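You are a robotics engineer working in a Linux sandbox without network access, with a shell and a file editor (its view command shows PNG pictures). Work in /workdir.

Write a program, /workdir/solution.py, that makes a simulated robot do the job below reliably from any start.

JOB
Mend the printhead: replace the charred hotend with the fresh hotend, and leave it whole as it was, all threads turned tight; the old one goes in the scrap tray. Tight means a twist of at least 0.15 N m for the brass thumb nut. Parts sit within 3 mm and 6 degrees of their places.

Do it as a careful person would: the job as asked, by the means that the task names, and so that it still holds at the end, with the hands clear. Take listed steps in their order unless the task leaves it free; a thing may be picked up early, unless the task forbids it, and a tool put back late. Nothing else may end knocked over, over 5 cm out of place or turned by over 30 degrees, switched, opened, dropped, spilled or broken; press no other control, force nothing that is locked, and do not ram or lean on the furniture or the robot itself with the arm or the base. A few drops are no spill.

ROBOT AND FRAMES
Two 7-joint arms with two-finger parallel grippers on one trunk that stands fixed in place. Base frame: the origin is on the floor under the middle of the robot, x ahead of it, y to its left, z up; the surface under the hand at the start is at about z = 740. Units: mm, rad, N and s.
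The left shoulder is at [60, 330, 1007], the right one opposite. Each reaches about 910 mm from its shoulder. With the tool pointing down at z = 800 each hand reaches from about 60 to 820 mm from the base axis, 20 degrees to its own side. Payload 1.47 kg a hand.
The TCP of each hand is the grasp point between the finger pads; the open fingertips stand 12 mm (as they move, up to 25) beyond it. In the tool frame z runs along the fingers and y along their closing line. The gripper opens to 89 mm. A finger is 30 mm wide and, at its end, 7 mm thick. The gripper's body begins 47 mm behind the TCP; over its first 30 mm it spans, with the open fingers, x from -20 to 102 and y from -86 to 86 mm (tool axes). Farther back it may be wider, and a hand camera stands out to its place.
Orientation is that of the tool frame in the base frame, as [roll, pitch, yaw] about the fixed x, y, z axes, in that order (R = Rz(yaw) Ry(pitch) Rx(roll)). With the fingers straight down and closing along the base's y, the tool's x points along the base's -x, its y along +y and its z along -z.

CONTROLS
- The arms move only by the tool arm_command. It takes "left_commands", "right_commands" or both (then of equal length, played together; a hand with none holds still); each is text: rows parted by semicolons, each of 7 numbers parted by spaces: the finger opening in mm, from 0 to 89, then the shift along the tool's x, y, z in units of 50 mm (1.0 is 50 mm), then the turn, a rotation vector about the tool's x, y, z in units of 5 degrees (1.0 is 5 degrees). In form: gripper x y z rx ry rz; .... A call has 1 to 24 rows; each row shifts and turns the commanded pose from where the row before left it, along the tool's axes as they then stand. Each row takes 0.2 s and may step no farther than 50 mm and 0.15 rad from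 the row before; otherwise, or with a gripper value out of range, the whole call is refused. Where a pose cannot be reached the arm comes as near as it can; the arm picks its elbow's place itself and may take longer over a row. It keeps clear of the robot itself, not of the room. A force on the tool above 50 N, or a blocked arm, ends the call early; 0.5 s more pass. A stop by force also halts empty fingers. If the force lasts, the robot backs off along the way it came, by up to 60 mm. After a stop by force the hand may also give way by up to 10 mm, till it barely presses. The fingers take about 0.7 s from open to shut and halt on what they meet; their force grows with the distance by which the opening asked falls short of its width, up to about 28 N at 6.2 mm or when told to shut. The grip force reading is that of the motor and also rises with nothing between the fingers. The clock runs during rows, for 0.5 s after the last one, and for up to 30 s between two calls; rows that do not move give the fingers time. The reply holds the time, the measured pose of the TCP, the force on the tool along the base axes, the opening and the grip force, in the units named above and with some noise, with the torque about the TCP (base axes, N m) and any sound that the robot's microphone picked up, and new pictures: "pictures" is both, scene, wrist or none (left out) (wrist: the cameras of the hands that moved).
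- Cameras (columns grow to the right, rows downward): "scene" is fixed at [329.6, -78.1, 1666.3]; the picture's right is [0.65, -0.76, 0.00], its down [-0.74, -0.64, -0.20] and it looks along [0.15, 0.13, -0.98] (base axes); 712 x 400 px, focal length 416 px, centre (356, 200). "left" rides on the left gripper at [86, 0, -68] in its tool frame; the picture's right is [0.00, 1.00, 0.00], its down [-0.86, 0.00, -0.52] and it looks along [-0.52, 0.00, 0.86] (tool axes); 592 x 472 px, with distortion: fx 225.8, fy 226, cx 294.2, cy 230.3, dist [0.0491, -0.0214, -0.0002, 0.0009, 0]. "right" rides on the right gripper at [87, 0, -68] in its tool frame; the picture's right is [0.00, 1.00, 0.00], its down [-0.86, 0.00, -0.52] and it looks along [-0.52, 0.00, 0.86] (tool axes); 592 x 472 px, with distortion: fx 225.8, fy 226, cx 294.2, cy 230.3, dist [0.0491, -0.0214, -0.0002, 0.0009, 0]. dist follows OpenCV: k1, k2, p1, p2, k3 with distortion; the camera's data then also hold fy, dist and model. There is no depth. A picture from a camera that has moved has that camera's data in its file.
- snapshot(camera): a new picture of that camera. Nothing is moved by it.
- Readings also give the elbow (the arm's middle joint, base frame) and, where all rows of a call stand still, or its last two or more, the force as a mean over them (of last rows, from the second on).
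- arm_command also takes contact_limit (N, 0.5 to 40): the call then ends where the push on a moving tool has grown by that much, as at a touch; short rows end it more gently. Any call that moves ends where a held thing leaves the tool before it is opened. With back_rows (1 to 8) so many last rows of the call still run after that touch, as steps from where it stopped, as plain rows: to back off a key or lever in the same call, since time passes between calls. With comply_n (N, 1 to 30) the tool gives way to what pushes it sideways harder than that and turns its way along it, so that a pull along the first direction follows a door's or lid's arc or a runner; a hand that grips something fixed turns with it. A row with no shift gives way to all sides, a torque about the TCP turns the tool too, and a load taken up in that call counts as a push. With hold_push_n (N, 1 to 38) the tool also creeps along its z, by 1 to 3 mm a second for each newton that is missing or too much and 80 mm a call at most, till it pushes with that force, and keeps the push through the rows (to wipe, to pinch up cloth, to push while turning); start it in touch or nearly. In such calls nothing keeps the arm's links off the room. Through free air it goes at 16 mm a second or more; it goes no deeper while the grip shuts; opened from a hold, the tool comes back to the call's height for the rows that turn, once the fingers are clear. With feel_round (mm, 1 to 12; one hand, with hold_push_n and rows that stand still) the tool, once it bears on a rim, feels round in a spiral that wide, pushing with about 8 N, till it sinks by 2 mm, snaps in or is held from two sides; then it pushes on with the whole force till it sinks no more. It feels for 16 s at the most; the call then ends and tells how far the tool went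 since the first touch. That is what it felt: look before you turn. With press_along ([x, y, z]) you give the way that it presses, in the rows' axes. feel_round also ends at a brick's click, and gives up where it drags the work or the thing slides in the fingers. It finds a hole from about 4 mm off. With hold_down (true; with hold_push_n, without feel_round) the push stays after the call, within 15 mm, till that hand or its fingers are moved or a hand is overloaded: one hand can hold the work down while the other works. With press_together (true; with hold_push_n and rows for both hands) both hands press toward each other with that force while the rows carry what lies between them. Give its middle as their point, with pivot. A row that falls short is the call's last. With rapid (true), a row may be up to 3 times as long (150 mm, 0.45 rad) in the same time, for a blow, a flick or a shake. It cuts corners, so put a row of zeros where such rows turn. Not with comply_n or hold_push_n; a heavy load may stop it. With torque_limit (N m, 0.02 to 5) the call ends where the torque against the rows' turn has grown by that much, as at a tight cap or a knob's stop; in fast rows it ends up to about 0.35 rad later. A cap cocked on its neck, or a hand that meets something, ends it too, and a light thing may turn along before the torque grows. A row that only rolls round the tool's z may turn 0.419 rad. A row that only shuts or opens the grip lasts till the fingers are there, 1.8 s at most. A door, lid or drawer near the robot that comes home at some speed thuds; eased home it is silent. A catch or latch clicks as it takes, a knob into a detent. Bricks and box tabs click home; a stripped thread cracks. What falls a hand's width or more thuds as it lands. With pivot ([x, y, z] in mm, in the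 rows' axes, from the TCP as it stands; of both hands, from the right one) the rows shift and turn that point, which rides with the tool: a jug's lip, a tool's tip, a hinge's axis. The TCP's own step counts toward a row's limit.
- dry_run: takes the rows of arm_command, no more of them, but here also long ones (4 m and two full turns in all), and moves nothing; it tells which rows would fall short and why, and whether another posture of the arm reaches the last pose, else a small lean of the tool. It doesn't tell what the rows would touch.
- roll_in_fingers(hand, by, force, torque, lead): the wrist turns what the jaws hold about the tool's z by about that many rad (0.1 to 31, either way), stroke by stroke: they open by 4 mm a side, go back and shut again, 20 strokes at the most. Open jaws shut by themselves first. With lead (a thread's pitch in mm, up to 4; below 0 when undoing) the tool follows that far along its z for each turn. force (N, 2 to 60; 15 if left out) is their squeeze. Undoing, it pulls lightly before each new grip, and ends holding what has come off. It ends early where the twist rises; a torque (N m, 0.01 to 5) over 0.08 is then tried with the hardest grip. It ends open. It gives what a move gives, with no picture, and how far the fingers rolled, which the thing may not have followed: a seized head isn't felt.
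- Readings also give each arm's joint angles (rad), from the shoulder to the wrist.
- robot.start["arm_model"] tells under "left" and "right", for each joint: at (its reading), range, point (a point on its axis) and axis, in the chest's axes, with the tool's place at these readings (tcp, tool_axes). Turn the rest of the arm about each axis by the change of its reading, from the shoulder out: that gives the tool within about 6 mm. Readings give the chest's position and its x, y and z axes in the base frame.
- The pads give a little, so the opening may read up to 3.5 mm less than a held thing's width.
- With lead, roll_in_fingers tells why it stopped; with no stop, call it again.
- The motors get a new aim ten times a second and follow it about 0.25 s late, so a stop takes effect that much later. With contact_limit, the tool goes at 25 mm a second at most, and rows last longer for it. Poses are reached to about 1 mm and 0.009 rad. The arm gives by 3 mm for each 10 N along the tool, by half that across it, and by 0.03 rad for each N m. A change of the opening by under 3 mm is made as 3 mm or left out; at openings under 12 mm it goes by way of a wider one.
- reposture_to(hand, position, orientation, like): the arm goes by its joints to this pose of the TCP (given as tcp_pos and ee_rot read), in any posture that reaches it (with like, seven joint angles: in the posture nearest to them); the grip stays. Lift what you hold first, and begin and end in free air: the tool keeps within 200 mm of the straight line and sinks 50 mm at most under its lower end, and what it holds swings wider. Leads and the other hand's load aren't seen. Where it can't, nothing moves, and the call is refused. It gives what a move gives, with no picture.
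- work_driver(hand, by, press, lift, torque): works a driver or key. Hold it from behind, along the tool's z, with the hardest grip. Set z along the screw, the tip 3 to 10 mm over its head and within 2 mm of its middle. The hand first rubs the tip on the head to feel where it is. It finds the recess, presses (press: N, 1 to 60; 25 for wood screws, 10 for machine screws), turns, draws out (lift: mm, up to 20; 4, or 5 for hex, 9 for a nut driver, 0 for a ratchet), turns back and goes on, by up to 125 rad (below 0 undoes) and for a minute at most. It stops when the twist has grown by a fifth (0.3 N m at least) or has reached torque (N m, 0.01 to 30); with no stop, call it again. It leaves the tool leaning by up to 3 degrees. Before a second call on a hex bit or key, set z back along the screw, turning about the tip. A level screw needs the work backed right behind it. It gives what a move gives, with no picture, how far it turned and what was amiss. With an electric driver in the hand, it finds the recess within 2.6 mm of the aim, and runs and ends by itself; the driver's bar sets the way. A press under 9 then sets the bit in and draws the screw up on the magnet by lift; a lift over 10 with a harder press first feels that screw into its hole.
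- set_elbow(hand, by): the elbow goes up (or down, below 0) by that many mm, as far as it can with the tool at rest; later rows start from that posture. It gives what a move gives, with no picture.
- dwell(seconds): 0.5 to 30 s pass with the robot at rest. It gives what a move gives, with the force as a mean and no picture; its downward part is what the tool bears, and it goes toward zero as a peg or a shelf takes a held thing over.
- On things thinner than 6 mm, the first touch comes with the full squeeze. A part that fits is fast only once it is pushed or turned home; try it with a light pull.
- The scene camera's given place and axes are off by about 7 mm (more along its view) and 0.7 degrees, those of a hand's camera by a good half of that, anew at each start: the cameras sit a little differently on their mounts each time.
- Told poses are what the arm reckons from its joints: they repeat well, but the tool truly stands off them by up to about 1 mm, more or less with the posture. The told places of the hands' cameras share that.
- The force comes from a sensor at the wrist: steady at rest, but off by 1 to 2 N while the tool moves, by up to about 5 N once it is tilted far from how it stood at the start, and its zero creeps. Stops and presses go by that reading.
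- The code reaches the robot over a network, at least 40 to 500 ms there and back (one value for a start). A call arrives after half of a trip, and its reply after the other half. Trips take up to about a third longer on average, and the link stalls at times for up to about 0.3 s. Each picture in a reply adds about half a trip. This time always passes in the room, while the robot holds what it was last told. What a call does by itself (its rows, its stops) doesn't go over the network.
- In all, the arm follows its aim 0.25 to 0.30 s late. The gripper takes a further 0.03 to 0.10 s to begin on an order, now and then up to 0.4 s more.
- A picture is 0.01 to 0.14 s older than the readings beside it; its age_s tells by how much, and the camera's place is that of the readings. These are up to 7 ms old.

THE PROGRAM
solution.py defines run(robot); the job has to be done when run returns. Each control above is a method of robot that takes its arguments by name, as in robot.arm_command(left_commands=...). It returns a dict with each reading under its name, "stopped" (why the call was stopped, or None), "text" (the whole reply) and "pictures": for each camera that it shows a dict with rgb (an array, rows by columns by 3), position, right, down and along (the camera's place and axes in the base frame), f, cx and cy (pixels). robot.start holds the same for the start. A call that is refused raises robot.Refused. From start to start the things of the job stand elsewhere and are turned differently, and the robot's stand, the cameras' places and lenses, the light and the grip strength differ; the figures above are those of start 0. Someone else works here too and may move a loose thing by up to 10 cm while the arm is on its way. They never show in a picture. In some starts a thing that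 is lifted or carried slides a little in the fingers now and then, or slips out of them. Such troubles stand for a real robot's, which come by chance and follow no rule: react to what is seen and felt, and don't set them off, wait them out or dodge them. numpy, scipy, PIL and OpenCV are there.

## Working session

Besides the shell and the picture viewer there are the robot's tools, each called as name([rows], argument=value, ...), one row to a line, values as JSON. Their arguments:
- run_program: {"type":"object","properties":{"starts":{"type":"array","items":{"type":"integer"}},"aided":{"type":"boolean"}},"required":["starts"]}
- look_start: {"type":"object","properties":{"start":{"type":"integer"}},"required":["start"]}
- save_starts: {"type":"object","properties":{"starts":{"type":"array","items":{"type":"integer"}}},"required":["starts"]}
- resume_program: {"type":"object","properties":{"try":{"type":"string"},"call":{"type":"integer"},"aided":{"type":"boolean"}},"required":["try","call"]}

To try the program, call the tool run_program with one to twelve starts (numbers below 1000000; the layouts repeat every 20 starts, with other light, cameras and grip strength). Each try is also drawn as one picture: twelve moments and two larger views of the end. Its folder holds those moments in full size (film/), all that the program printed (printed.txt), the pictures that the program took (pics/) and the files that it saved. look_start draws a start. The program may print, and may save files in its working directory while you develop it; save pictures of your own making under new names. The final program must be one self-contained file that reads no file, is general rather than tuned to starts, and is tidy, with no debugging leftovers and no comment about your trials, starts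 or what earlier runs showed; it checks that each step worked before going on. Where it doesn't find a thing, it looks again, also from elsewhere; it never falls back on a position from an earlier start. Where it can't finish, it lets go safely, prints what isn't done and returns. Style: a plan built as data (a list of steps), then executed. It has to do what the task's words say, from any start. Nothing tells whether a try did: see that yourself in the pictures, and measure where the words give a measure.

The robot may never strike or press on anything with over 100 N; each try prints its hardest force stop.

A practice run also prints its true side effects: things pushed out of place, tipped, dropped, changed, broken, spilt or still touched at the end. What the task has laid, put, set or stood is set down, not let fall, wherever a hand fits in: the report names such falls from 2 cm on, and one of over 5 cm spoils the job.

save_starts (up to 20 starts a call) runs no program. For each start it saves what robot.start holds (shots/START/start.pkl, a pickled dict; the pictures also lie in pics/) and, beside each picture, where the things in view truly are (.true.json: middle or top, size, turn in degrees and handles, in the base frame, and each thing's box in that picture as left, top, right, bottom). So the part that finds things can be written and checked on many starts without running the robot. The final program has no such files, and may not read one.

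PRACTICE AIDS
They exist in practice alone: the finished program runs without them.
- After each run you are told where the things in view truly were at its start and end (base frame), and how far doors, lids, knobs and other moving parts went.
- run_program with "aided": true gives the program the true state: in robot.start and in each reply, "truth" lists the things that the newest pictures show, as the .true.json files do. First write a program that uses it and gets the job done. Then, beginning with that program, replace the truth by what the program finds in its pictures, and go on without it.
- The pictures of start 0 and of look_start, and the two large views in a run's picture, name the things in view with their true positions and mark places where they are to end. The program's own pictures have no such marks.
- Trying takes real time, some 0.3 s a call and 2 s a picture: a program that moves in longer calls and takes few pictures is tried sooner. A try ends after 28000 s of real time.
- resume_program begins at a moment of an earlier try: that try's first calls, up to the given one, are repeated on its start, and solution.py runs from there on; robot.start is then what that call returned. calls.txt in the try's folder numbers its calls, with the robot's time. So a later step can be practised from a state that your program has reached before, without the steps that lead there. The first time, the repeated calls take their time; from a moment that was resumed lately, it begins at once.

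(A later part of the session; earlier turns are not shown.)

```bash
cd /workdir/dev; ls; wc -l parts/* ../solution.py
```

```text
build.py
ed.py
env.py
hooks.py
lib.py
lint.py
mounts006.pkl
old
parts
vis.py
   130 parts/p0_model.py
   152 parts/p1_view.py
   109 parts/p2_find.py
    36 parts/p2b_find.py
   105 parts/p2c_fit.py
   148 parts/p3_hand.py
   222 parts/p4_parts.py
   287 parts/p5_handling.py
   243 parts/p6_steps.py
    64 parts/p7_plan.py
  1618 ../solution.py
  3114 total
```

```bash
cd /workdir/dev; cat parts/p4_parts* parts/p5_handling*
```

```text
# ---------------------------------------------------------------------------
# The parts
# ---------------------------------------------------------------------------

# `middle` lies between the pads and `depth` over the fingertips.  Only a `usual` grip serves to fit the part.
Grip = namedtuple("Grip", "middle yaw width depth cost usual lean", defaults=[False, 0.0])
JAW_ROOM = 11.0                      # the jaws open by so much more than the part's width
FINGER_HALF = 15.0
GRIP_LEAN = np.radians(22.0)
LEVEL = 0.25                         # a tilt below this can't be told from none
AXIS_UP = Rot.from_euler("y", -np.pi / 2).as_matrix()


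def leaning(grip, lean, cost):
    """The grip with a leaning hand, whose lower fingertip corners come no deeper."""
    return grip._replace(lean=lean, depth=grip.depth - FINGER_HALF * np.tan(abs(lean)), cost=grip.cost + cost, usual=False)


class Part:
    """What is known of one part.  The subclasses tell how it looks, is gripped and goes into its seat."""

    def __init__(self, name, shape, seat, home, fitted=True):
        self.name, self.shape = name, shape
        self.seat = seat             # its pose in the carriage frame
        self.home = home             # about where it is laid on the board
        self.fitted = fitted
        self.pose = None             # its pose while it lies loose, if that is known
        self.place = None            # where it was last seen or left
        self.refused = []            # grips that have failed where it lies

    def whereabouts(self, carriage):
        return carriage.outer(self.seat) if self.fitted else self.pose

    def leave(self, pose, known=True):
        self.pose, self.place, self.fitted, self.refused = pose if known else None, pose.origin, False, []

    def seen_at(self, pose, carriage):
        if self.place is None or np.linalg.norm(pose.origin - self.place) > 8.0:
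            self.refused = []
        self.pose = self.settled(pose, carriage.origin[2]) or pose
        self.place = self.pose.origin

    def settled(self, pose, board):
        """The exact pose, if the part seems to lie on the board the right way up; else None."""
        if abs(pose.origin[2] - board - self.rest_height) > 3.0 or self.tilt(pose) > LEVEL:
            return None
        return Frame(at_height(pose.origin, board + self.rest_height), self.levelled(pose))

    def levelled(self, pose):
        return turn_z(pose.yaw)

    def tilt(self, pose):
        return np.arccos(np.clip(pose.axes[2] @ self.upward, -1.0, 1.0))

    def tipping_cost(self, pose, grip):
        """A part on its side should have its top toward the camera: that side comes up when the hand leans."""
        return 4.0 * (pose.axes @ self.upward @ turn_z(grip.yaw)[:, 0] > 0.5)

    def resting_yaw(self, hand):
        """The hand's yaw for laying the part down as it sits in its seat."""
        return hand.facing(hand.yaw + hand.carriage.yaw + self.seat.yaw - hand.held_pose().yaw, self.period)

    def grips_across(self, pose, stations):
        """Grips square to the main axis, from (place on the axis, width, depth, cost)."""
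        return [Grip(pose.place([x, 0.0, 0.0]), pose.yaw + turn, width, depth - less, cost + 0.5 * less)
                for x, width, depth, cost in stations for turn in (0.0, np.pi) for less in (0.0, depth - 2.0)]

    def grips_along(self, pose, length, depth, cost):
        """Grips by the two ends, in the middle of the pads or, to spare a wall, at their edge."""
        slope = abs(pose.axes[2, 0])
        return [Grip(Frame(pose.origin, pose.yaw).place([0.0, aside, 0.0]), pose.yaw + side * np.pi / 2, length,
                     depth + length / 2 * slope, cost + 0.3 * abs(aside), aside == cost == 0.0)
                for side in (-1, 1) for aside in (0.0, -9.0, 9.0) if slope < 0.12]


class Nut(Part):
    looks, least_rating = [("brass", -99.0, 99.0)], 1.1
    rest_height, footprint, period = NUT_HEIGHT / 2, (56.0, 42.0), np.pi / 2
    standoff, entry, upward = THREAD_LENGTH, STUD_TOP - NUT_SEAT - THREAD_LENGTH + 1.0, np.array([1.0, 0.0, 0.0])

    def __init__(self, name, y):
        super().__init__(name, nut_shape(), Frame([0.0, y, NUT_SEAT + NUT_HEIGHT / 2], AXIS_UP), (0.0, 3.1 * y))
        self.top = np.array([0.0, y, NUT_TOP])
        self.backed = 0.0            # how far it stands off its seat along the thread

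    def seen_at(self, pose, carriage):
        super().seen_at(pose, carriage)
        offset = carriage.local(pose.origin) - self.seat.origin
        if np.linalg.norm(offset[:2]) < 2.5 and -2.0 < offset[2] < THREAD_LENGTH + 2.0 and self.tilt(pose) < LEVEL:
            self.fitted, self.backed = True, offset[2]

    def levelled(self, pose):
        return AXIS_UP

    def resting_yaw(self, hand):
        return hand.facing(hand.carriage.yaw + np.pi / 2, np.pi)

    def grips(self, pose):
        """Across the disc, or by its faces.  Upside down, it is taken with a lean that adds to that of tipping it."""
        tilt, disc = self.tilt(pose), pose.place([BOSS_HEIGHT / 2, 0.0, 0.0])
        slant = min(tilt, np.pi - tilt)
        ways = [(pose.yaw + turn, NUT_WIDTH, 4.0 * abs(turn)) for turn in (0.0, -0.2, 0.2)]
        if slant < LEVEL:
            ways = [(yaw, NUT_WIDTH, 0.0) for yaw in np.arange(12) * np.pi / 12]
        if slant > 1.2:
            ways.append((pose.yaw + np.pi / 2, NUT_HEIGHT, 2.5))
        depths = (6.5, 3.6, 1.5) if slant > 0.6 else (5.6, 2.0, -0.5) if tilt < 1.0 else (3.0, 0.5)
        grips = [Grip(disc + turn_z(yaw) @ [aside, 0.0, 0.0], yaw + turn, width, depth,
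                      cost + 0.15 * abs(aside) + 0.4 * (depths[0] - depth), tilt < LEVEL and aside == 0 and depth == depths[0])
                 for yaw, width, cost in ways for turn in (0.0, np.pi) for aside in (0, -6, 6, -11, 11) for depth in depths]
        return grips + [leaning(Grip(disc + turn_z(yaw + turn) @ [3.0, 0.0, 0.0], yaw + turn, width, 4.5, cost), -GRIP_LEAN, -4.0)
                        for yaw, width, cost in ways for turn in (0.0, np.pi) if tilt > np.pi - LEVEL]

    def in_hand(self, view, pose):
        hole, score = find_spot(view, pose.origin + NUT_HEIGHT / 2 * UP, NUT_HOLE, 3.0, 6.0, redness)
        return Frame(hole - NUT_HEIGHT / 2 * UP) if score > 0.5 else None

    def misalignment(self, held, seat):
        return 0.0


class Clamp(Part):
    looks, least_rating = [("orange", -99.0, 99.0)], 1.1
    rest_height, footprint, period = CLAMP_HEIGHT / 2, (38.0, 108.0), np.pi
    standoff, entry, upward = 0.0, STUD_TOP - SEAT_Z + 1.0, UP

    def __init__(self, name):
        super().__init__(name, clamp_shape(), Frame([0.0, 0.0, SEAT_Z + CLAMP_HEIGHT / 2], np.pi / 2), (-98.0, 85.0))
        self.top = np.array([0.0, 0.0, NUT_SEAT])

    def grips(self, pose):
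        stations = [(x, CLAMP_WIDTH, 4.5, 2.0 + 0.03 * abs(x)) for x in (0, -14, 14, -26, 26, -38, 38)]
        return self.grips_across(pose, stations) + self.grips_along(pose, CLAMP_LENGTH, 2.3, 0.0)

    def in_hand(self, view, pose):
        found = [find_spot(view, Frame(pose.origin, pose.yaw).place([x, 0.0, CLAMP_HEIGHT / 2]), CLAMP_HOLE, 2.0, 7.0, redness)
                 for x in (-STUD_Y, STUD_Y)]
        (first, _), (second, _) = found
        if min(score for _, score in found) < 0.6 or abs(np.linalg.norm(second - first) - 2 * STUD_Y) > 3.0:
            return None
        return Frame((first + second - CLAMP_HEIGHT * UP) / 2, np.arctan2(*(second - first)[1::-1]))

    def misalignment(self, held, seat):
        return wrap(seat.yaw - held.yaw, np.pi)


class Hotend(Part):
    least_rating = 0.9
    rest_height, footprint, period = SINK_RADIUS, (104.0, 56.0), 2 * np.pi
    standoff, entry, upward = 0.0, 7.0, np.zeros(3)

    def __init__(self, name, fresh):
        super().__init__(name, hotend_shape(fresh), Frame([SEAT_X, 0.0, SEAT_Z]), (-70.0, -130.0 if fresh else 110.0), not fresh)
        fins = ("fins", -11.5, 17.5)
        self.looks = [("blue", -29.0, -13.5), fins] if fresh else [fins, ("burnt", -36.0, -21.0)]
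        self.top = np.array([0.0, 0.0, SEAT_Z + SINK_RADIUS - 1.2])   # the fingertips straddle the round sink

    def tilt(self, pose):
        return np.arcsin(min(abs(pose.axes[2, 0]), 1.0))

    def grips(self, pose):
        sink, heater = 2 * SINK_RADIUS, 2 * HEATER_RADIUS
        stations = [(3, sink, 7.0, 2.0), (-10, sink, 7.0, 2.3), (16, sink, 7.0, 2.3), (-20, sink, 7.0, 2.8), (26, sink, 7.0, 2.8),
                    (-29, heater, 6.0, 2.5), (-37, heater, 6.0, 3.0), (38, heater, 6.0, 4.0)]
        return self.grips_across(pose, stations) + self.grips_along(pose, HOTEND_LENGTH, 5.0, 4.5) + [
            Grip(pose.place([x, 0.0, 0.0]), pose.yaw + np.pi, heater, 6.6, cost, True)
            for x, cost in ((-28.0, 0.0), (-33.0, 0.7)) if self.tilt(pose) < LEVEL]

    def in_hand(self, view, pose):
        """The best edges among shifts along and across the axis and turns, then among ever finer ones."""
        best, spans = np.zeros(3), np.array([4.5, 3.0, 0.1])
        for count in (19, 5, 5, 5):
            trials = best + spans * (np.mgrid[:count, :count, :count].reshape(3, -1).T * 2 / (count - 1) - 1)
            origins = Frame(pose.origin, pose.yaw).place(trials * [1.0, 1.0, 0.0])
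            ratings = sharpness([view], self.shape, origins, Rot.from_euler("z", pose.yaw + trials[:, 2:]).as_matrix())
            best, spans = trials[np.argmax(ratings)], spans * 2 / (count - 1)
        note("in hand", best, float(ratings.max()))  #DEV
        return Frame(origins[np.argmax(ratings)], pose.yaw + best[2]) if ratings.max() > 0.3 else None

    def misalignment(self, held, seat):
        return wrap(seat.yaw - held.yaw)


def others(hand, part):
    """The other parts whose poses are known, with these poses."""
    known = [(other, other.whereabouts(hand.carriage)) for other in hand.parts if other is not part]
    return [(other, pose) for other, pose in known if pose]


def twins_of(hand, part):
    """For each look, the points of everything else that has it."""
    twins = {"orange": hand.carriage.place(BLOCK)}
    for other, pose in others(hand, part):
        look = "fins" if isinstance(other, Hotend) else other.looks[0][0]
        twins[look] = np.r_[twins.get(look, np.zeros((0, 3))), pose.place(other.shape.points)]
    return twins


class Relief:
    """The height of everything known on the bench but one part, widened by a margin."""

    HALF = np.array([300, 560])

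    def __init__(self, hand, part, margin):
        self.carriage = hand.carriage
        x, y = np.meshgrid(*[np.arange(-half, half + 1) for half in self.HALF], indexing="ij")
        top = np.full(x.shape, -BOARD_THICKNESS)
        for middle_x, middle_y, length, width, height in FIXTURES:
            top[(np.abs(x - middle_x) <= length) & (np.abs(y - middle_y) <= width) & (top < height)] = height
        loose = np.full(x.shape, -BOARD_THICKNESS)
        for other, pose in others(hand, part):
            points = pose.place(other.shape.points)
            np.maximum.at(loose, self.index(points), points[:, 2] - self.carriage.origin[2])
        self.top = ndimage.maximum_filter(np.maximum(top, ndimage.grey_closing(loose, 5)), 2 * margin + 1)

    def index(self, points):
        cells = np.clip(np.round(self.carriage.local(points)[..., :2]) + self.HALF, 0, 2 * self.HALF)
        return tuple(np.moveaxis(cells.astype(int), -1, 0))

    def clearance(self, points):
        """How far the lowest of the points stands over what is under it."""
        return float(np.min(points[..., 2] - self.top[self.index(points)]) - self.carriage.origin[2])
# ---------------------------------------------------------------------------
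# Looking for, taking, carrying and laying down a part
# ---------------------------------------------------------------------------

CLEAR = 92.0                         # TCP over the board at which the fingers pass over everything
TIPPING_LEAN = np.radians(58.0)      # a part that is laid down leaning by this settles on its next face


def hover(hand, point, yaw, height, beyond=20.0):
    """Go over `point`, with the fingers `beyond` it and so out of the camera's way."""
    board = hand.carriage.origin[2]
    hand.rise(board + CLEAR)
    hand.move(hand.within_reach(at_height(point, board + height) + turn_z(yaw) @ [beyond, 0.0, 0.0]), yaw)


def view_from(hand, point, yaw, height, beyond=20.0):
    hover(hand, point, yaw, height, beyond)
    return hand.look()


def look_round(hand, point, height):
    """Four pictures of `point`, each from another side."""
    hand.jaws = OPEN
    hover(hand, point, hand.yaw, height, 25.0)
    yaws = np.mean(hand.yaw_range()) + np.radians([-135.0, -45.0, 45.0, 135.0])
    return [view_from(hand, point, yaw, height, 25.0) for yaw in (yaws if hand.wrist * hand.sign < 0 else yaws[::-1])]


def behind(hand):
    """The yaw at which the camera is over the motor and looks at the studs."""
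    return hand.facing(hand.carriage.yaw + np.pi)


def update_carriage(hand, view):
    """The carriage has some play in its frame: take its place from the view if that shows it."""
    fit = fit_carriage([view], hand.carriage, hand.mount)
    note("carriage", fit and hand.carriage.local(fit[0].origin), fit and np.degrees(fit[0].yaw))  #DEV
    if fit:
        hand.carriage = fit[0]


def look_at_carriage(hand):
    hand.jaws = OPEN
    update_carriage(hand, view_from(hand, hand.carriage.origin, behind(hand), 105.0))


def sightings(hand, part, view):
    """Places on the bench where the view shows the part's colour, the nearest to its last place first."""
    patch = Patch(view, hand.carriage.place([-20.0, 0.0, 15.0]), (180, 480), 1.5, hand.carriage.yaw)
    look = part.looks[0][0]
    image = evidence(view, hand.carriage, look, twins_of(hand, part).get(look, []))
    mask = ndimage.binary_opening(view.sample(patch.points, image) > 0.1)
    places = [at_height(middle, hand.carriage.origin[2]) for middle, _, _ in blobs(patch, mask, 60, 4000)]
    near = hand.carriage.place([*part.home, 0.0]) if part.place is None else part.place
    note("sightings", [hand.carriage.local(place)[:2].round().tolist() for place in places])  #DEV
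    return sorted(places, key=lambda place: np.linalg.norm(place - near))[:2]


def likely_places(hand, part):
    """Where the part may lie: where it was left, then where looks from more and more places show it."""
    frame = hand.carriage
    if part.pose:
        yield at_height(part.place, frame.origin[2])
    first = frame.place([*part.home, 0.0]) if part.place is None else part.place
    for stand in [first] + [frame.place([x, hand.sign * y, 0.0]) for x, y in ((0, 0), (0, 220), (-90, -110), (90, 60))]:
        hand.jaws = OPEN
        for turn in (0.0, np.pi):
            yield from sightings(hand, part, view_from(hand, stand, hand.facing(frame.yaw + hand.sign * 0.3 + turn), 165.0, 0.0))
    yield from sightings(hand, part, View(hand.robot.snapshot(camera="scene")["pictures"]["scene"]))


def locate(hand, part):
    """Find a loose part's pose; returns the pictures that show it."""
    searched = []
    for place in likely_places(hand, part):
        if sum(np.linalg.norm(place - earlier) < 25.0 for earlier in searched) > 1:
            continue
        searched.append(place)
        views = look_round(hand, place, CLEAR + 4.0)
        pose, rating = fit_shape(views, hand.carriage, part.shape, part.looks, twins_of(hand, part), place)
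        dev_located(hand, part, place, pose, rating)  #DEV
        if rating > part.least_rating:
            part.seen_at(pose, hand.carriage)
            return views
    part.pose = None
    raise Trouble(f"the {part.name} is not to be seen")


def grip_frame(grip):
    """The tool's frame in a grip."""
    axes = tool_axes(grip.yaw, grip.lean)
    return Frame(grip.middle - axes[:, 2] * (finger_reach(grip.width) - grip.depth), axes)


def hand_points(grip):
    """Points under and along the two fingers, from their open place to the part's sides, and under the camera."""
    inner, outer = grip.width / 2 + 2.5, (grip.width + JAW_ROOM) / 2 + 7.0
    profile = [(y, 0.0) for y in np.linspace(inner, outer, 4)] + [(outer + 2.5, 12.0), (outer + 5.0, 24.0), (outer + 12.0, 40.0)]
    fingers = [[x, sign * y, finger_reach(grip.width) - back]
               for x in np.linspace(-FINGER_HALF, FINGER_HALF, 11) for sign in (-1, 1) for y, back in profile]
    return grip_frame(grip).place(np.r_[fingers, np.mgrid[70:116:5, -35:36:5, -47:-46].reshape(3, -1).T])


def choose_grip(hand, part, pose, views):
    """The grip with the most room for the fingers, by the relief and by where the views show bare board."""
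    relief, board = Relief(hand, part, 1), hand.carriage.origin[2]
    patches = [Patch(view, at_height(pose.origin, board), 90.0, 1.0) for view in views]
    bare = np.any([bare_board(patch) for patch in patches], axis=0)
    grips, rated = part.grips(pose), []
    if not hand.reaches(pose.origin):
        grips += [leaning(grip, GRIP_LEAN, 2.0) for grip in grips if not grip.lean]
    for grip in grips:
        yaw = hand.facing(grip.yaw)
        if abs(wrap(yaw - grip.yaw)) > 0.02 or not hand.reaches(grip_frame(grip).place([0.0, 0.0, -HAND_LENGTH])):
            continue
        tried = any(np.linalg.norm(grip.middle - other.middle) < 6.0 and abs(wrap(yaw - other.yaw, np.pi)) < 0.3
                    for other in part.refused)
        points = hand_points(grip)
        cost = grip.cost + part.tipping_cost(pose, grip) + 0.2 * abs(yaw - hand.yaw) + 12.0 * tried
        cost -= np.clip(1.5 * relief.clearance(points), -10.0, 3.0)
        if patches:
            tips = points[points[:, 2] < min(points[:, 2].min() + 1.0, board + TRAY_RIM)]
            off_carriage = np.any(np.abs(hand.carriage.local(tips)[:, :2]) > FRAME_HALF + 2.0, axis=1)
            covered = ~bare[tuple(np.round(patches[0].index(tips)).astype(int).T)]
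            cost += 14.0 * np.sum(covered & off_carriage) / max(len(tips), 1)
        rated.append((cost, grip._replace(yaw=yaw)))
    if not rated:
        raise Trouble(f"the {part.name} lies out of reach")
    cost, grip = min(rated, key=lambda item: item[0])
    note("grip", pose.local(grip.middle), np.degrees(wrap(grip.yaw - hand.carriage.yaw)).round(), np.array(grip[2:], float), "cost", float(cost), "clear", relief.clearance(hand_points(grip)))  #DEV
    return grip


def shut_on(hand, part, pose, grip):
    """Shut the fingers, which stand round the part, and make sure that they have it."""
    hand.set_jaws(0.0)
    if not -5.0 < hand.opening - grip.width < 7.0:
        raise Trouble(f"the fingers did not get the {part.name}")
    tool = grip_frame(grip)
    hand.load, hand.hold = part, Frame(at_height(tool.origin, hand.position[2]), tool.axes).inner(pose)


def grasp(hand, part, pose, grip):
    """Come down round the part and take it."""
    point, fingers = grip_frame(grip).origin, hand_points(grip)
    over = pose.place(part.shape.points)[:, 2].max() - fingers[:, 2].min()
    over = max(over, -Relief(hand, part, 6).clearance(fingers)) + 4.0
    hand.jaws = grip.width + JAW_ROOM
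    if np.linalg.norm((hand.position - point)[:2]) > 5.0 or abs(hand.yaw - grip.yaw) > 0.25:
        hover(hand, point, grip.yaw, max(CLEAR, point[2] + over + 10.0 - hand.carriage.origin[2]), 0.0)
    hand.line_up(point + over * UP, grip.yaw, grip.lean)
    part.refused.append(grip)
    if hand.feel_down(point[2], step=4.0) and hand.position[2] > point[2] + max(grip.depth - 3.0, 1.5):
        raise Trouble(f"the fingers do not get round the {part.name}")
    shut_on(hand, part, pose, grip)


def open_and_rise(hand):
    hand.load = None
    hand.set_jaws(min(hand.opening + JAW_ROOM, OPEN))
    hand.rise(hand.position[2] + 35.0)


def release(hand):
    hand.load.leave(hand.held_pose())
    open_and_rise(hand)


def load_points(hand):
    """Points of the held part and of the fingertips, in the tool frame."""
    tips = [[x, y * (hand.opening / 2 + 7.0), finger_reach(hand.opening)] for x in (-FINGER_HALF, 0, FINGER_HALF) for y in (-1, 1)]
    return np.r_[hand.hold.place(hand.load.shape.points), tips]


def carry(hand, point, yaw):
    """Lift the held part just clear of all that is on the way, turn to `yaw` and bring the TCP over `point`."""
    local, relief, start = load_points(hand), Relief(hand, hand.load, 5), hand.position
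    way = [Frame(start, tool_axes(turn)) for turn in np.linspace(hand.yaw, yaw, 40)]
    way += [Frame(place, tool_axes(yaw)) for place in np.linspace(start, at_height(point, start[2]), 80)]
    points = np.array([frame.place(local) for frame in way])
    lift = 6.0 - min(relief.clearance(points), points[..., 2].min() - hand.carriage.origin[2] - TRAY_RIM)
    if hand.rise(start[2] + lift, step=5.0, contact_limit=8.0):
        hand.play(hand.shift_rows(UP * (start[2] - hand.position[2]), 5.0), contact_limit=12.0)
        name = hand.load.name
        release(hand)
        raise Trouble(f"the {name} is stuck")
    hand.load.fitted = False
    hand.move(at_height(point, start[2] + max(lift, 0.0)), yaw, step=25.0)


def set_down(hand, spot, yaw, lean=0.0):
    """Bring the held part's middle over `spot`, lower it till it stands, and let go."""
    part, axes = hand.load, tool_axes(yaw, lean)
    point = at_height(spot - axes @ hand.hold.origin, spot[2] - (load_points(hand) @ axes.T)[:, 2].min())
    carry(hand, point, yaw)
    if lean or hand.position[2] > point[2] + 40.0:
        hand.move(point + 30.0 * UP, yaw, lean, step=20.0)
    touched = hand.feel_down(point[2] + 5.0, step=5.0) or hand.feel_down(point[2] - 16.0)
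    note("set down", touched, float(hand.position[2] - point[2]))  #DEV
    if not touched or hand.position[2] > point[2] + 12.0:
        raise Trouble(f"the {part.name} finds no place to stand")
    release(hand)
    if lean:
        hand.move(at_height(hand.position, spot[2] + CLEAR), yaw)


def free_place(hand, wish, size):
    """A bare place on the board near `wish`, which is in the carriage frame."""
    frame = hand.carriage
    wish = frame.place([*wish, 0.0])
    for turn in (0.0, np.pi):
        view = view_from(hand, wish, hand.facing(hand.yaw + turn), 165.0, 45.0)
        spot = free_spot(view, wish, size, frame.yaw, hand.reaches)
        note("free place", spot is not None and frame.local(spot))  #DEV
        if spot is not None:
            return spot
    raise Trouble("there is no free place on the board")


def lay_out(hand, part, pose, grip, wish):
    """Move the part to a free place on the board; one that lies on a wrong face is tipped to the next."""
    tip = part.tilt(pose) > 1.2 and grip.width > CLAMP_WIDTH
    if tip:
        wish = (-85.0, np.copysign(110.0, -hand.carriage.origin[1]))
    spot = free_place(hand, wish, np.maximum(part.footprint, 70.0 * tip))
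    grasp(hand, part, pose, grip)
    if tip:
        set_down(hand, spot, behind(hand), TIPPING_LEAN)
    else:
        set_down(hand, spot, part.resting_yaw(hand))


def fetch(hand, part):
    """Have the other hand bring a part that lies beyond this one's reach."""
    helper = hand.partner
    stand_aside(hand)
    try:
        views = locate(helper, part)
        lay_out(helper, part, part.pose, choose_grip(helper, part, part.pose, views), (-100.0, part.home[1]))
    finally:
        let_go(helper)
        stand_aside(helper)


def make_room(hand, part):
    """Lay the nuts and the clamp elsewhere if they lie close to the part."""
    for other, pose in others(hand, part):
        if not other.fitted and not isinstance(other, Hotend) and np.linalg.norm(pose.origin - part.place) < 65.0:
            views = locate(hand, other)
            lay_out(hand, other, other.pose, choose_grip(hand, other, other.pose, views), other.home)


def find_grip(hand, part):
    """The part's pose, in its seat or wherever it lies, and the best grip on it."""
    if part.fitted:
        look_at_carriage(hand)
        pose = part.whereabouts(hand.carriage)
        return pose, choose_grip(hand, part, pose, [])
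    if len(part.refused) == 2:
        make_room(hand, part)
    views = locate(hand, part)
    if not hand.reaches(part.place) and hand.partner.reaches(part.place):
        fetch(hand, part)
        views = locate(hand, part)
    return part.pose, choose_grip(hand, part, part.pose, views)


def let_go(hand):
    """Lay down what the hand holds, at a free place or else right below, and bring the fingers clear."""
    if hand.load and not hand.load.fitted:
        part = hand.load
        try:
            carry(hand, hand.position, hand.yaw)
            set_down(hand, free_place(hand, (-100.0, part.home[1]), part.footprint), part.resting_yaw(hand))
        except Trouble:
            if hand.load:
                hand.feel_down(hand.carriage.origin[2], step=5.0)
                release(hand)
    if hand.jaws < JAW_ROOM:
        open_and_rise(hand)
    hand.rise(BOARD_HEIGHT + CLEAR + 5.0)
    hand.move(hand.position)


def stand_aside(hand, _=None):
    hand.rise(BOARD_HEIGHT + 170.0, step=40.0)
    hand.move([400.0, hand.sign * 360.0, 1020.0], hand.facing(hand.sign * np.pi / 2))
```

```bash
cd /workdir/dev; cat parts/p6_steps* parts/p7_plan*
```

```text
# ---------------------------------------------------------------------------
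# Steps.  Each begins and ends with an empty hand, and can be begun anew.
# ---------------------------------------------------------------------------

SEATED, TIGHT, FIRM = 0.1, 0.17, 0.21    # twists (N m): met the seat; surely over the 0.15 asked for; aimed at
ASIDE = [(0.0, 0.0), (0.7, 0.0), (-0.7, 0.0), (0.0, 0.0), (1.4, 0.0), (-1.4, 0.0), (0.0, 0.8), (0.0, -0.8), (2.1, 0.0), (0.0, 0.0)]


def carriage_guesses(hand):
    """Where the carriage may be: by what is known, then by looks from more and more places."""
    if hand.partner.carriage:
        yield hand.partner.carriage.origin
    yield from guess_carriages(hand.look(), BOARD_HEIGHT)[:2]
    yield from guess_carriages(View(hand.robot.snapshot(camera="scene")["pictures"]["scene"]), BOARD_HEIGHT)[:2]
    for x, y in ((520.0, 0.0), (600.0, hand.sign * 150.0), (400.0, 0.0)):
        hand.move([x, y, 1020.0], hand.facing(hand.sign * 0.2))
        yield from guess_carriages(hand.look(), BOARD_HEIGHT)[:2]


def feel_top(hand, part, search=4.0):
    """Touch the top of a fitted part with the fingertips; returns by how much it stands too high."""
    hand.jaws = 6.0
    point = hand.carriage.place(part.top) + finger_reach(hand.jaws) * UP
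    hover(hand, point, hand.facing(hand.carriage.yaw, np.pi), max(CLEAR, part.top[2] + 36.0 + search), 0.0)
    touched = hand.feel_down(point[2] + search, step=5.0) or hand.feel_down(point[2] - search)
    excess = hand.position[2] - point[2]
    note("top", part.name, touched, float(excess))  #DEV
    hand.rise(hand.position[2] + 15.0)
    if not touched:
        raise Trouble(f"the {part.name} is not felt in its place")
    return excess


def survey(hand, nut):
    """Find the carriage, learn how this hand's camera sits, and feel the carriage's height."""
    hand.jaws, hand.mount = OPEN, np.zeros(6)
    hand.rise(BOARD_HEIGHT + 170.0)
    for guess in carriage_guesses(hand):
        hand.move(hand.within_reach(guess + [15.0, 0.0, 170.0]), hand.facing(hand.sign * 0.2))
        hand.carriage = search_carriage(hand.look(), guess)
        if hand.carriage:
            break
    else:
        raise Trouble("the carriage is not to be seen")
    views = look_round(hand, hand.carriage.place([15.0, 0.0, 0.0]), 102.0)
    for felt in (False, True):
        fit = fit_carriage(views, hand.carriage, hand.mount, calibrate=True, with_nuts=True)
        if fit is None:
            raise Trouble("the pictures of the carriage do not agree")
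        hand.carriage, hand.mount = fit
        if not felt:
            hand.carriage.origin[2] += feel_top(hand, nut, 14.0)


def nut_grip(hand, nut, yaw):
    """The nut's pose on its stud, and the grip for turning it."""
    pose = hand.carriage.outer(nut.seat)
    pose.origin[2] += np.clip(nut.backed, 0.0, THREAD_LENGTH)
    return pose, Grip(pose.origin, yaw, NUT_WIDTH, 3.6, 0.0)


def regrip_nut(hand, nut, yaw):
    """Open, turn the wrist back round the nut, centre on it and shut again; returns the twist read while open."""
    pose, grip = nut_grip(hand, nut, yaw)
    hand.load, hand.jaws = None, grip.width + JAW_ROOM
    hand.play([hand.row()] + hand.roll_rows(yaw - hand.yaw))
    hand.move(hand.position + (grip_frame(grip).origin - hand.position) * [0.5, 0.5, 1.0])
    idle = hand.twist
    shut_on(hand, nut, pose, grip)
    return idle


def wrist_span(hand, nut):
    """Go over the nut; returns the least and the greatest yaw there."""
    hand.jaws = NUT_WIDTH + JAW_ROOM
    hover(hand, hand.carriage.place(nut.top), hand.yaw, CLEAR + 14.0, 0.0)
    return hand.yaw_range()


def comes_free(hand):
    """Pull lightly on the held nut; True if it follows."""
    height = hand.position[2]
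    hand.play(hand.shift_rows(3.5 * UP, 3.5) + [hand.row()])
    return hand.position[2] - height > 2.0


def unscrew(hand, nut):
    """Turn the nut back stroke by stroke; ends holding it, free of the thread but still on its stud."""
    low, high = wrist_span(hand, nut)
    grasp(hand, nut, *nut_grip(hand, nut, low))
    for _ in range(12):
        hand.play(hand.roll_rows(high - hand.yaw))
        nut.backed += PITCH * (high - low) / (2 * np.pi)
        if nut.backed > THREAD_LENGTH - 0.5 and comes_free(hand):
            yaw = high - (high - nut.resting_yaw(hand)) % np.pi
            hand.play(hand.roll_rows(yaw - hand.yaw))
            nut.fitted = False
            return yaw
        regrip_nut(hand, nut, low)
    raise Trouble(f"the {nut.name} does not come off")


def lies_clear(hand, part):
    """Whether a loose part lies on the bench beside the carriage."""
    points = hand.carriage.local(part.pose.place(part.shape.points))
    return points[:, 2].min() < 3.0 and np.all(np.any(np.abs(points[:, :2]) > FRAME_HALF, axis=1))


def take_off(hand, part):
    """Take a nut or the clamp off the printhead and lay it on the board."""
    pose, grip = find_grip(hand, part)
    if part.fitted and isinstance(part, Nut):
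        spot = free_place(hand, part.home, part.footprint)
        set_down(hand, spot, unscrew(hand, part))
    elif part.fitted or not lies_clear(hand, part):
        lay_out(hand, part, pose, grip, part.home)


def look_for_tray(hand):
    frame, hand.jaws = hand.carriage, OPEN
    for y, turn in ((130.0, np.pi), (220.0, 0.0), (0.0, np.pi), (-60.0, 0.0)):
        tray = find_tray(view_from(hand, frame.place([0.0, y, 0.0]), hand.facing(frame.yaw + turn), 190.0, 0.0), frame)
        if tray:
            return tray
    raise Trouble("the scrap tray is not to be seen")


def scrap(hand, hotend):
    """Lay the hotend in the scrap tray, and see that it lies there."""
    for _ in range(3):
        tray = look_for_tray(hand)
        pose, grip = find_grip(hand, hotend)
        points = tray.local(pose.place(hotend.shape.points))
        if np.all(np.abs(points[:, :2]) < TRAY_SIZE / 2 + 2.0) and points[:, 2].min() < TRAY_FLOOR + 4.0:
            return
        from_seat = hotend.fitted
        grasp(hand, hotend, pose, grip)
        if from_seat:
            carry(hand, hand.position - hand.carriage.axes @ [22.0, 0.0, 0.0], hand.yaw)
        yaw = hand.facing(hand.yaw + tray.yaw - hand.held_pose().yaw, np.pi)
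        set_down(hand, tray.place([0.0, 0.0, TRAY_FLOOR]), yaw)
    raise Trouble(f"the {hotend.name} does not stay in the tray")


def take_for_fitting(hand, part):
    """Take the part in its usual grip, after laying it out anew if need be; False if it is found in its place."""
    for _ in range(6):
        pose, grip = find_grip(hand, part)
        if part.fitted:
            return False
        if grip.usual and part.settled(pose, hand.carriage.origin[2]):
            grasp(hand, part, pose, grip)
            return True
        lay_out(hand, part, pose, grip, part.home)
    raise Trouble(f"the {part.name} does not come to lie right")


def aim(hand, part):
    """See how the part sits in the fingers; returns the TCP's place and the yaw that bring it into its seat."""
    view = hand.look()
    update_carriage(hand, view)
    expected, seat = hand.held_pose(), hand.carriage.outer(part.seat)
    held = part.in_hand(view, expected)
    if held is None:
        raise Trouble(f"the {part.name} sits askew in the fingers")
    # To the camera a shift toward it and a slide downward look alike, so that direction is trusted in part only.
    sight, turn = turn_z(hand.yaw)[:, 0], part.misalignment(held, seat)
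    note("held", part.name, (held.origin - expected.origin) @ turn_z(hand.yaw), float(np.degrees(turn)))  #DEV
    middle = held.origin - 0.4 * sight * (sight @ (held.origin - expected.origin))
    return seat.origin + part.standoff * UP + turn_z(turn) @ (hand.position - middle), hand.yaw + turn


def insert(hand, part):
    """Lower the held part into its seat; where it catches, look again and try a little aside."""
    for aside in ASIDE:
        point, yaw = aim(hand, part)
        hand.line_up(point + hand.carriage.axes @ [*aside, part.entry + 2.0], yaw)
        touched = hand.feel_down(point[2] - 5.0, step=1.5)
        note("insert", part.name, aside, touched, (hand.position - point) @ turn_z(yaw))  #DEV
        if not touched:
            break
        if hand.position[2] < point[2] + 2.5:
            return
        hand.rise(point[2] + part.entry + 9.0)
    raise Trouble(f"the {part.name} does not go into its place")


def fit(hand, part):
    """Put a loose part in its place: a nut on the start of its thread, the others fully home."""
    look_at_carriage(hand)
    if part.fitted or not take_for_fitting(hand, part):
        return
    seat, yaw = hand.carriage.outer(part.seat), behind(hand)
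    point = seat.origin - tool_axes(yaw) @ hand.hold.origin
    if isinstance(part, Hotend):
        carry(hand, point - hand.carriage.axes @ [22.0, 0.0, 0.0], yaw)
    carry(hand, point, yaw)
    insert(hand, part)
    release(hand)
    if isinstance(part, Nut):
        part.backed = THREAD_LENGTH
    elif feel_top(hand, part) > 1.8:
        raise Trouble(f"the {part.name} stands too high")
    part.fitted = True


def tighten(hand, nut, yaw):
    """Turn the nut on in small steps, so far that the pads ride over its knurl; returns the greatest twist felt."""
    idle, twists = regrip_nut(hand, nut, yaw + 1.1), []
    while len(twists) < 14 or len(twists) < 28 and SEATED < max(twists) < FIRM:
        hand.play(hand.roll_rows(-0.08) + [hand.row()])
        twists.append(hand.twist - idle)
    note("twist", float(max(twists)), len(twists))  #DEV
    return max(twists)


def run_down(hand, nut, low, high):
    """Turn the held nut on stroke by stroke, and tighten it where it resists; returns the greatest twist felt."""
    while nut.backed > -3.0:
        hand.play(hand.shift_rows(-1.2 * UP, 2.0))
        resists = hand.play(hand.roll_rows(low - high, FAST_ROLL if nut.backed > 1.2 else 0.14), torque_limit=0.09)
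        nut.backed -= PITCH * (high - hand.yaw) / (2 * np.pi)
        note("resists with backed", float(nut.backed)) if resists else None  #DEV
        twist = tighten(hand, nut, (low + high) / 2) if resists else 0.0
        if twist > SEATED:
            return twist
        regrip_nut(hand, nut, high)
    return 0.0


def screw_on(hand, nut):
    """Put the nut on its stud, run it down and turn it tight."""
    fit(hand, nut)
    low, high = wrist_span(hand, nut)
    grasp(hand, nut, *nut_grip(hand, nut, high))
    twist = run_down(hand, nut, low, high)
    open_and_rise(hand)
    nut.backed = feel_top(hand, nut, 8.0)
    if nut.backed > 1.8:
        take_off(hand, nut)
        raise Trouble(f"the {nut.name} does not go home on its thread")
    if twist < TIGHT:
        raise Trouble(f"the {nut.name} is not tight")
# ---------------------------------------------------------------------------
# The plan
# ---------------------------------------------------------------------------

Step = namedtuple("Step", "title action hand part")
ATTEMPTS = 8


def build_plan(robot):
    left_nut, right_nut = Nut("left thumb nut", STUD_Y), Nut("right thumb nut", -STUD_Y)
    clamp, charred, fresh = Clamp("clamp"), Hotend("charred hotend", fresh=False), Hotend("fresh hotend", fresh=True)
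    left, right = (Hand(robot, side, [left_nut, right_nut, clamp, charred, fresh]) for side in ("left", "right"))
    left.partner, right.partner = right, left
    return [
        Step("clear the right hand", stand_aside, right, None),
        Step("find the printhead with the left hand", survey, left, left_nut),
        Step("clear the left hand", stand_aside, left, None),
        Step("find the printhead with the right hand", survey, right, right_nut),
        Step("take off the right thumb nut", take_off, right, right_nut),
        Step("clear the right hand", stand_aside, right, None),
        Step("take off the left thumb nut", take_off, left, left_nut),
        Step("take off the clamp", take_off, left, clamp),
        Step("lay the charred hotend in the scrap tray", scrap, left, charred),
        Step("clear the left hand", stand_aside, left, None),
        Step("seat the fresh hotend", fit, right, fresh),
        Step("clear the right hand", stand_aside, right, None),
        Step("put the clamp back", fit, left, clamp),
        Step("screw the left thumb nut on tight", screw_on, left, left_nut),
        Step("clear the left hand", stand_aside, left, None),
        Step("screw the right thumb nut on tight", screw_on, right, right_nut),
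        Step("clear the right hand", stand_aside, right, None),
    ]


def attempt(robot, title, action, *arguments):
    """Do one action; if it meets trouble, say so and return False."""
    try:
        action(*arguments)
    except (Trouble, robot.Refused) as trouble:
        print(f"{title}: {trouble}")
        note("TROUBLE", trouble)  #DEV
        return False
    return True


def carry_out(robot, step):
    """Do a step, anew after each trouble; True once it has worked."""
    for _ in range(ATTEMPTS):
        if attempt(robot, step.title, step.action, step.hand, step.part):
            return True
        attempt(robot, "let go", let_go, step.hand)
    return False


def run(robot):
    plan = build_plan(robot)
    plan = dev_start(robot, plan)  #DEV
    for number, step in enumerate(plan):
        dev_step(step)  #DEV
        if not carry_out(robot, step):
            attempt(robot, "clear the hand", stand_aside, step.hand)
            print("Not done: " + "; ".join(later.title for later in plan[number:] if later.part))
            return
    print("The printhead is mended.")
```

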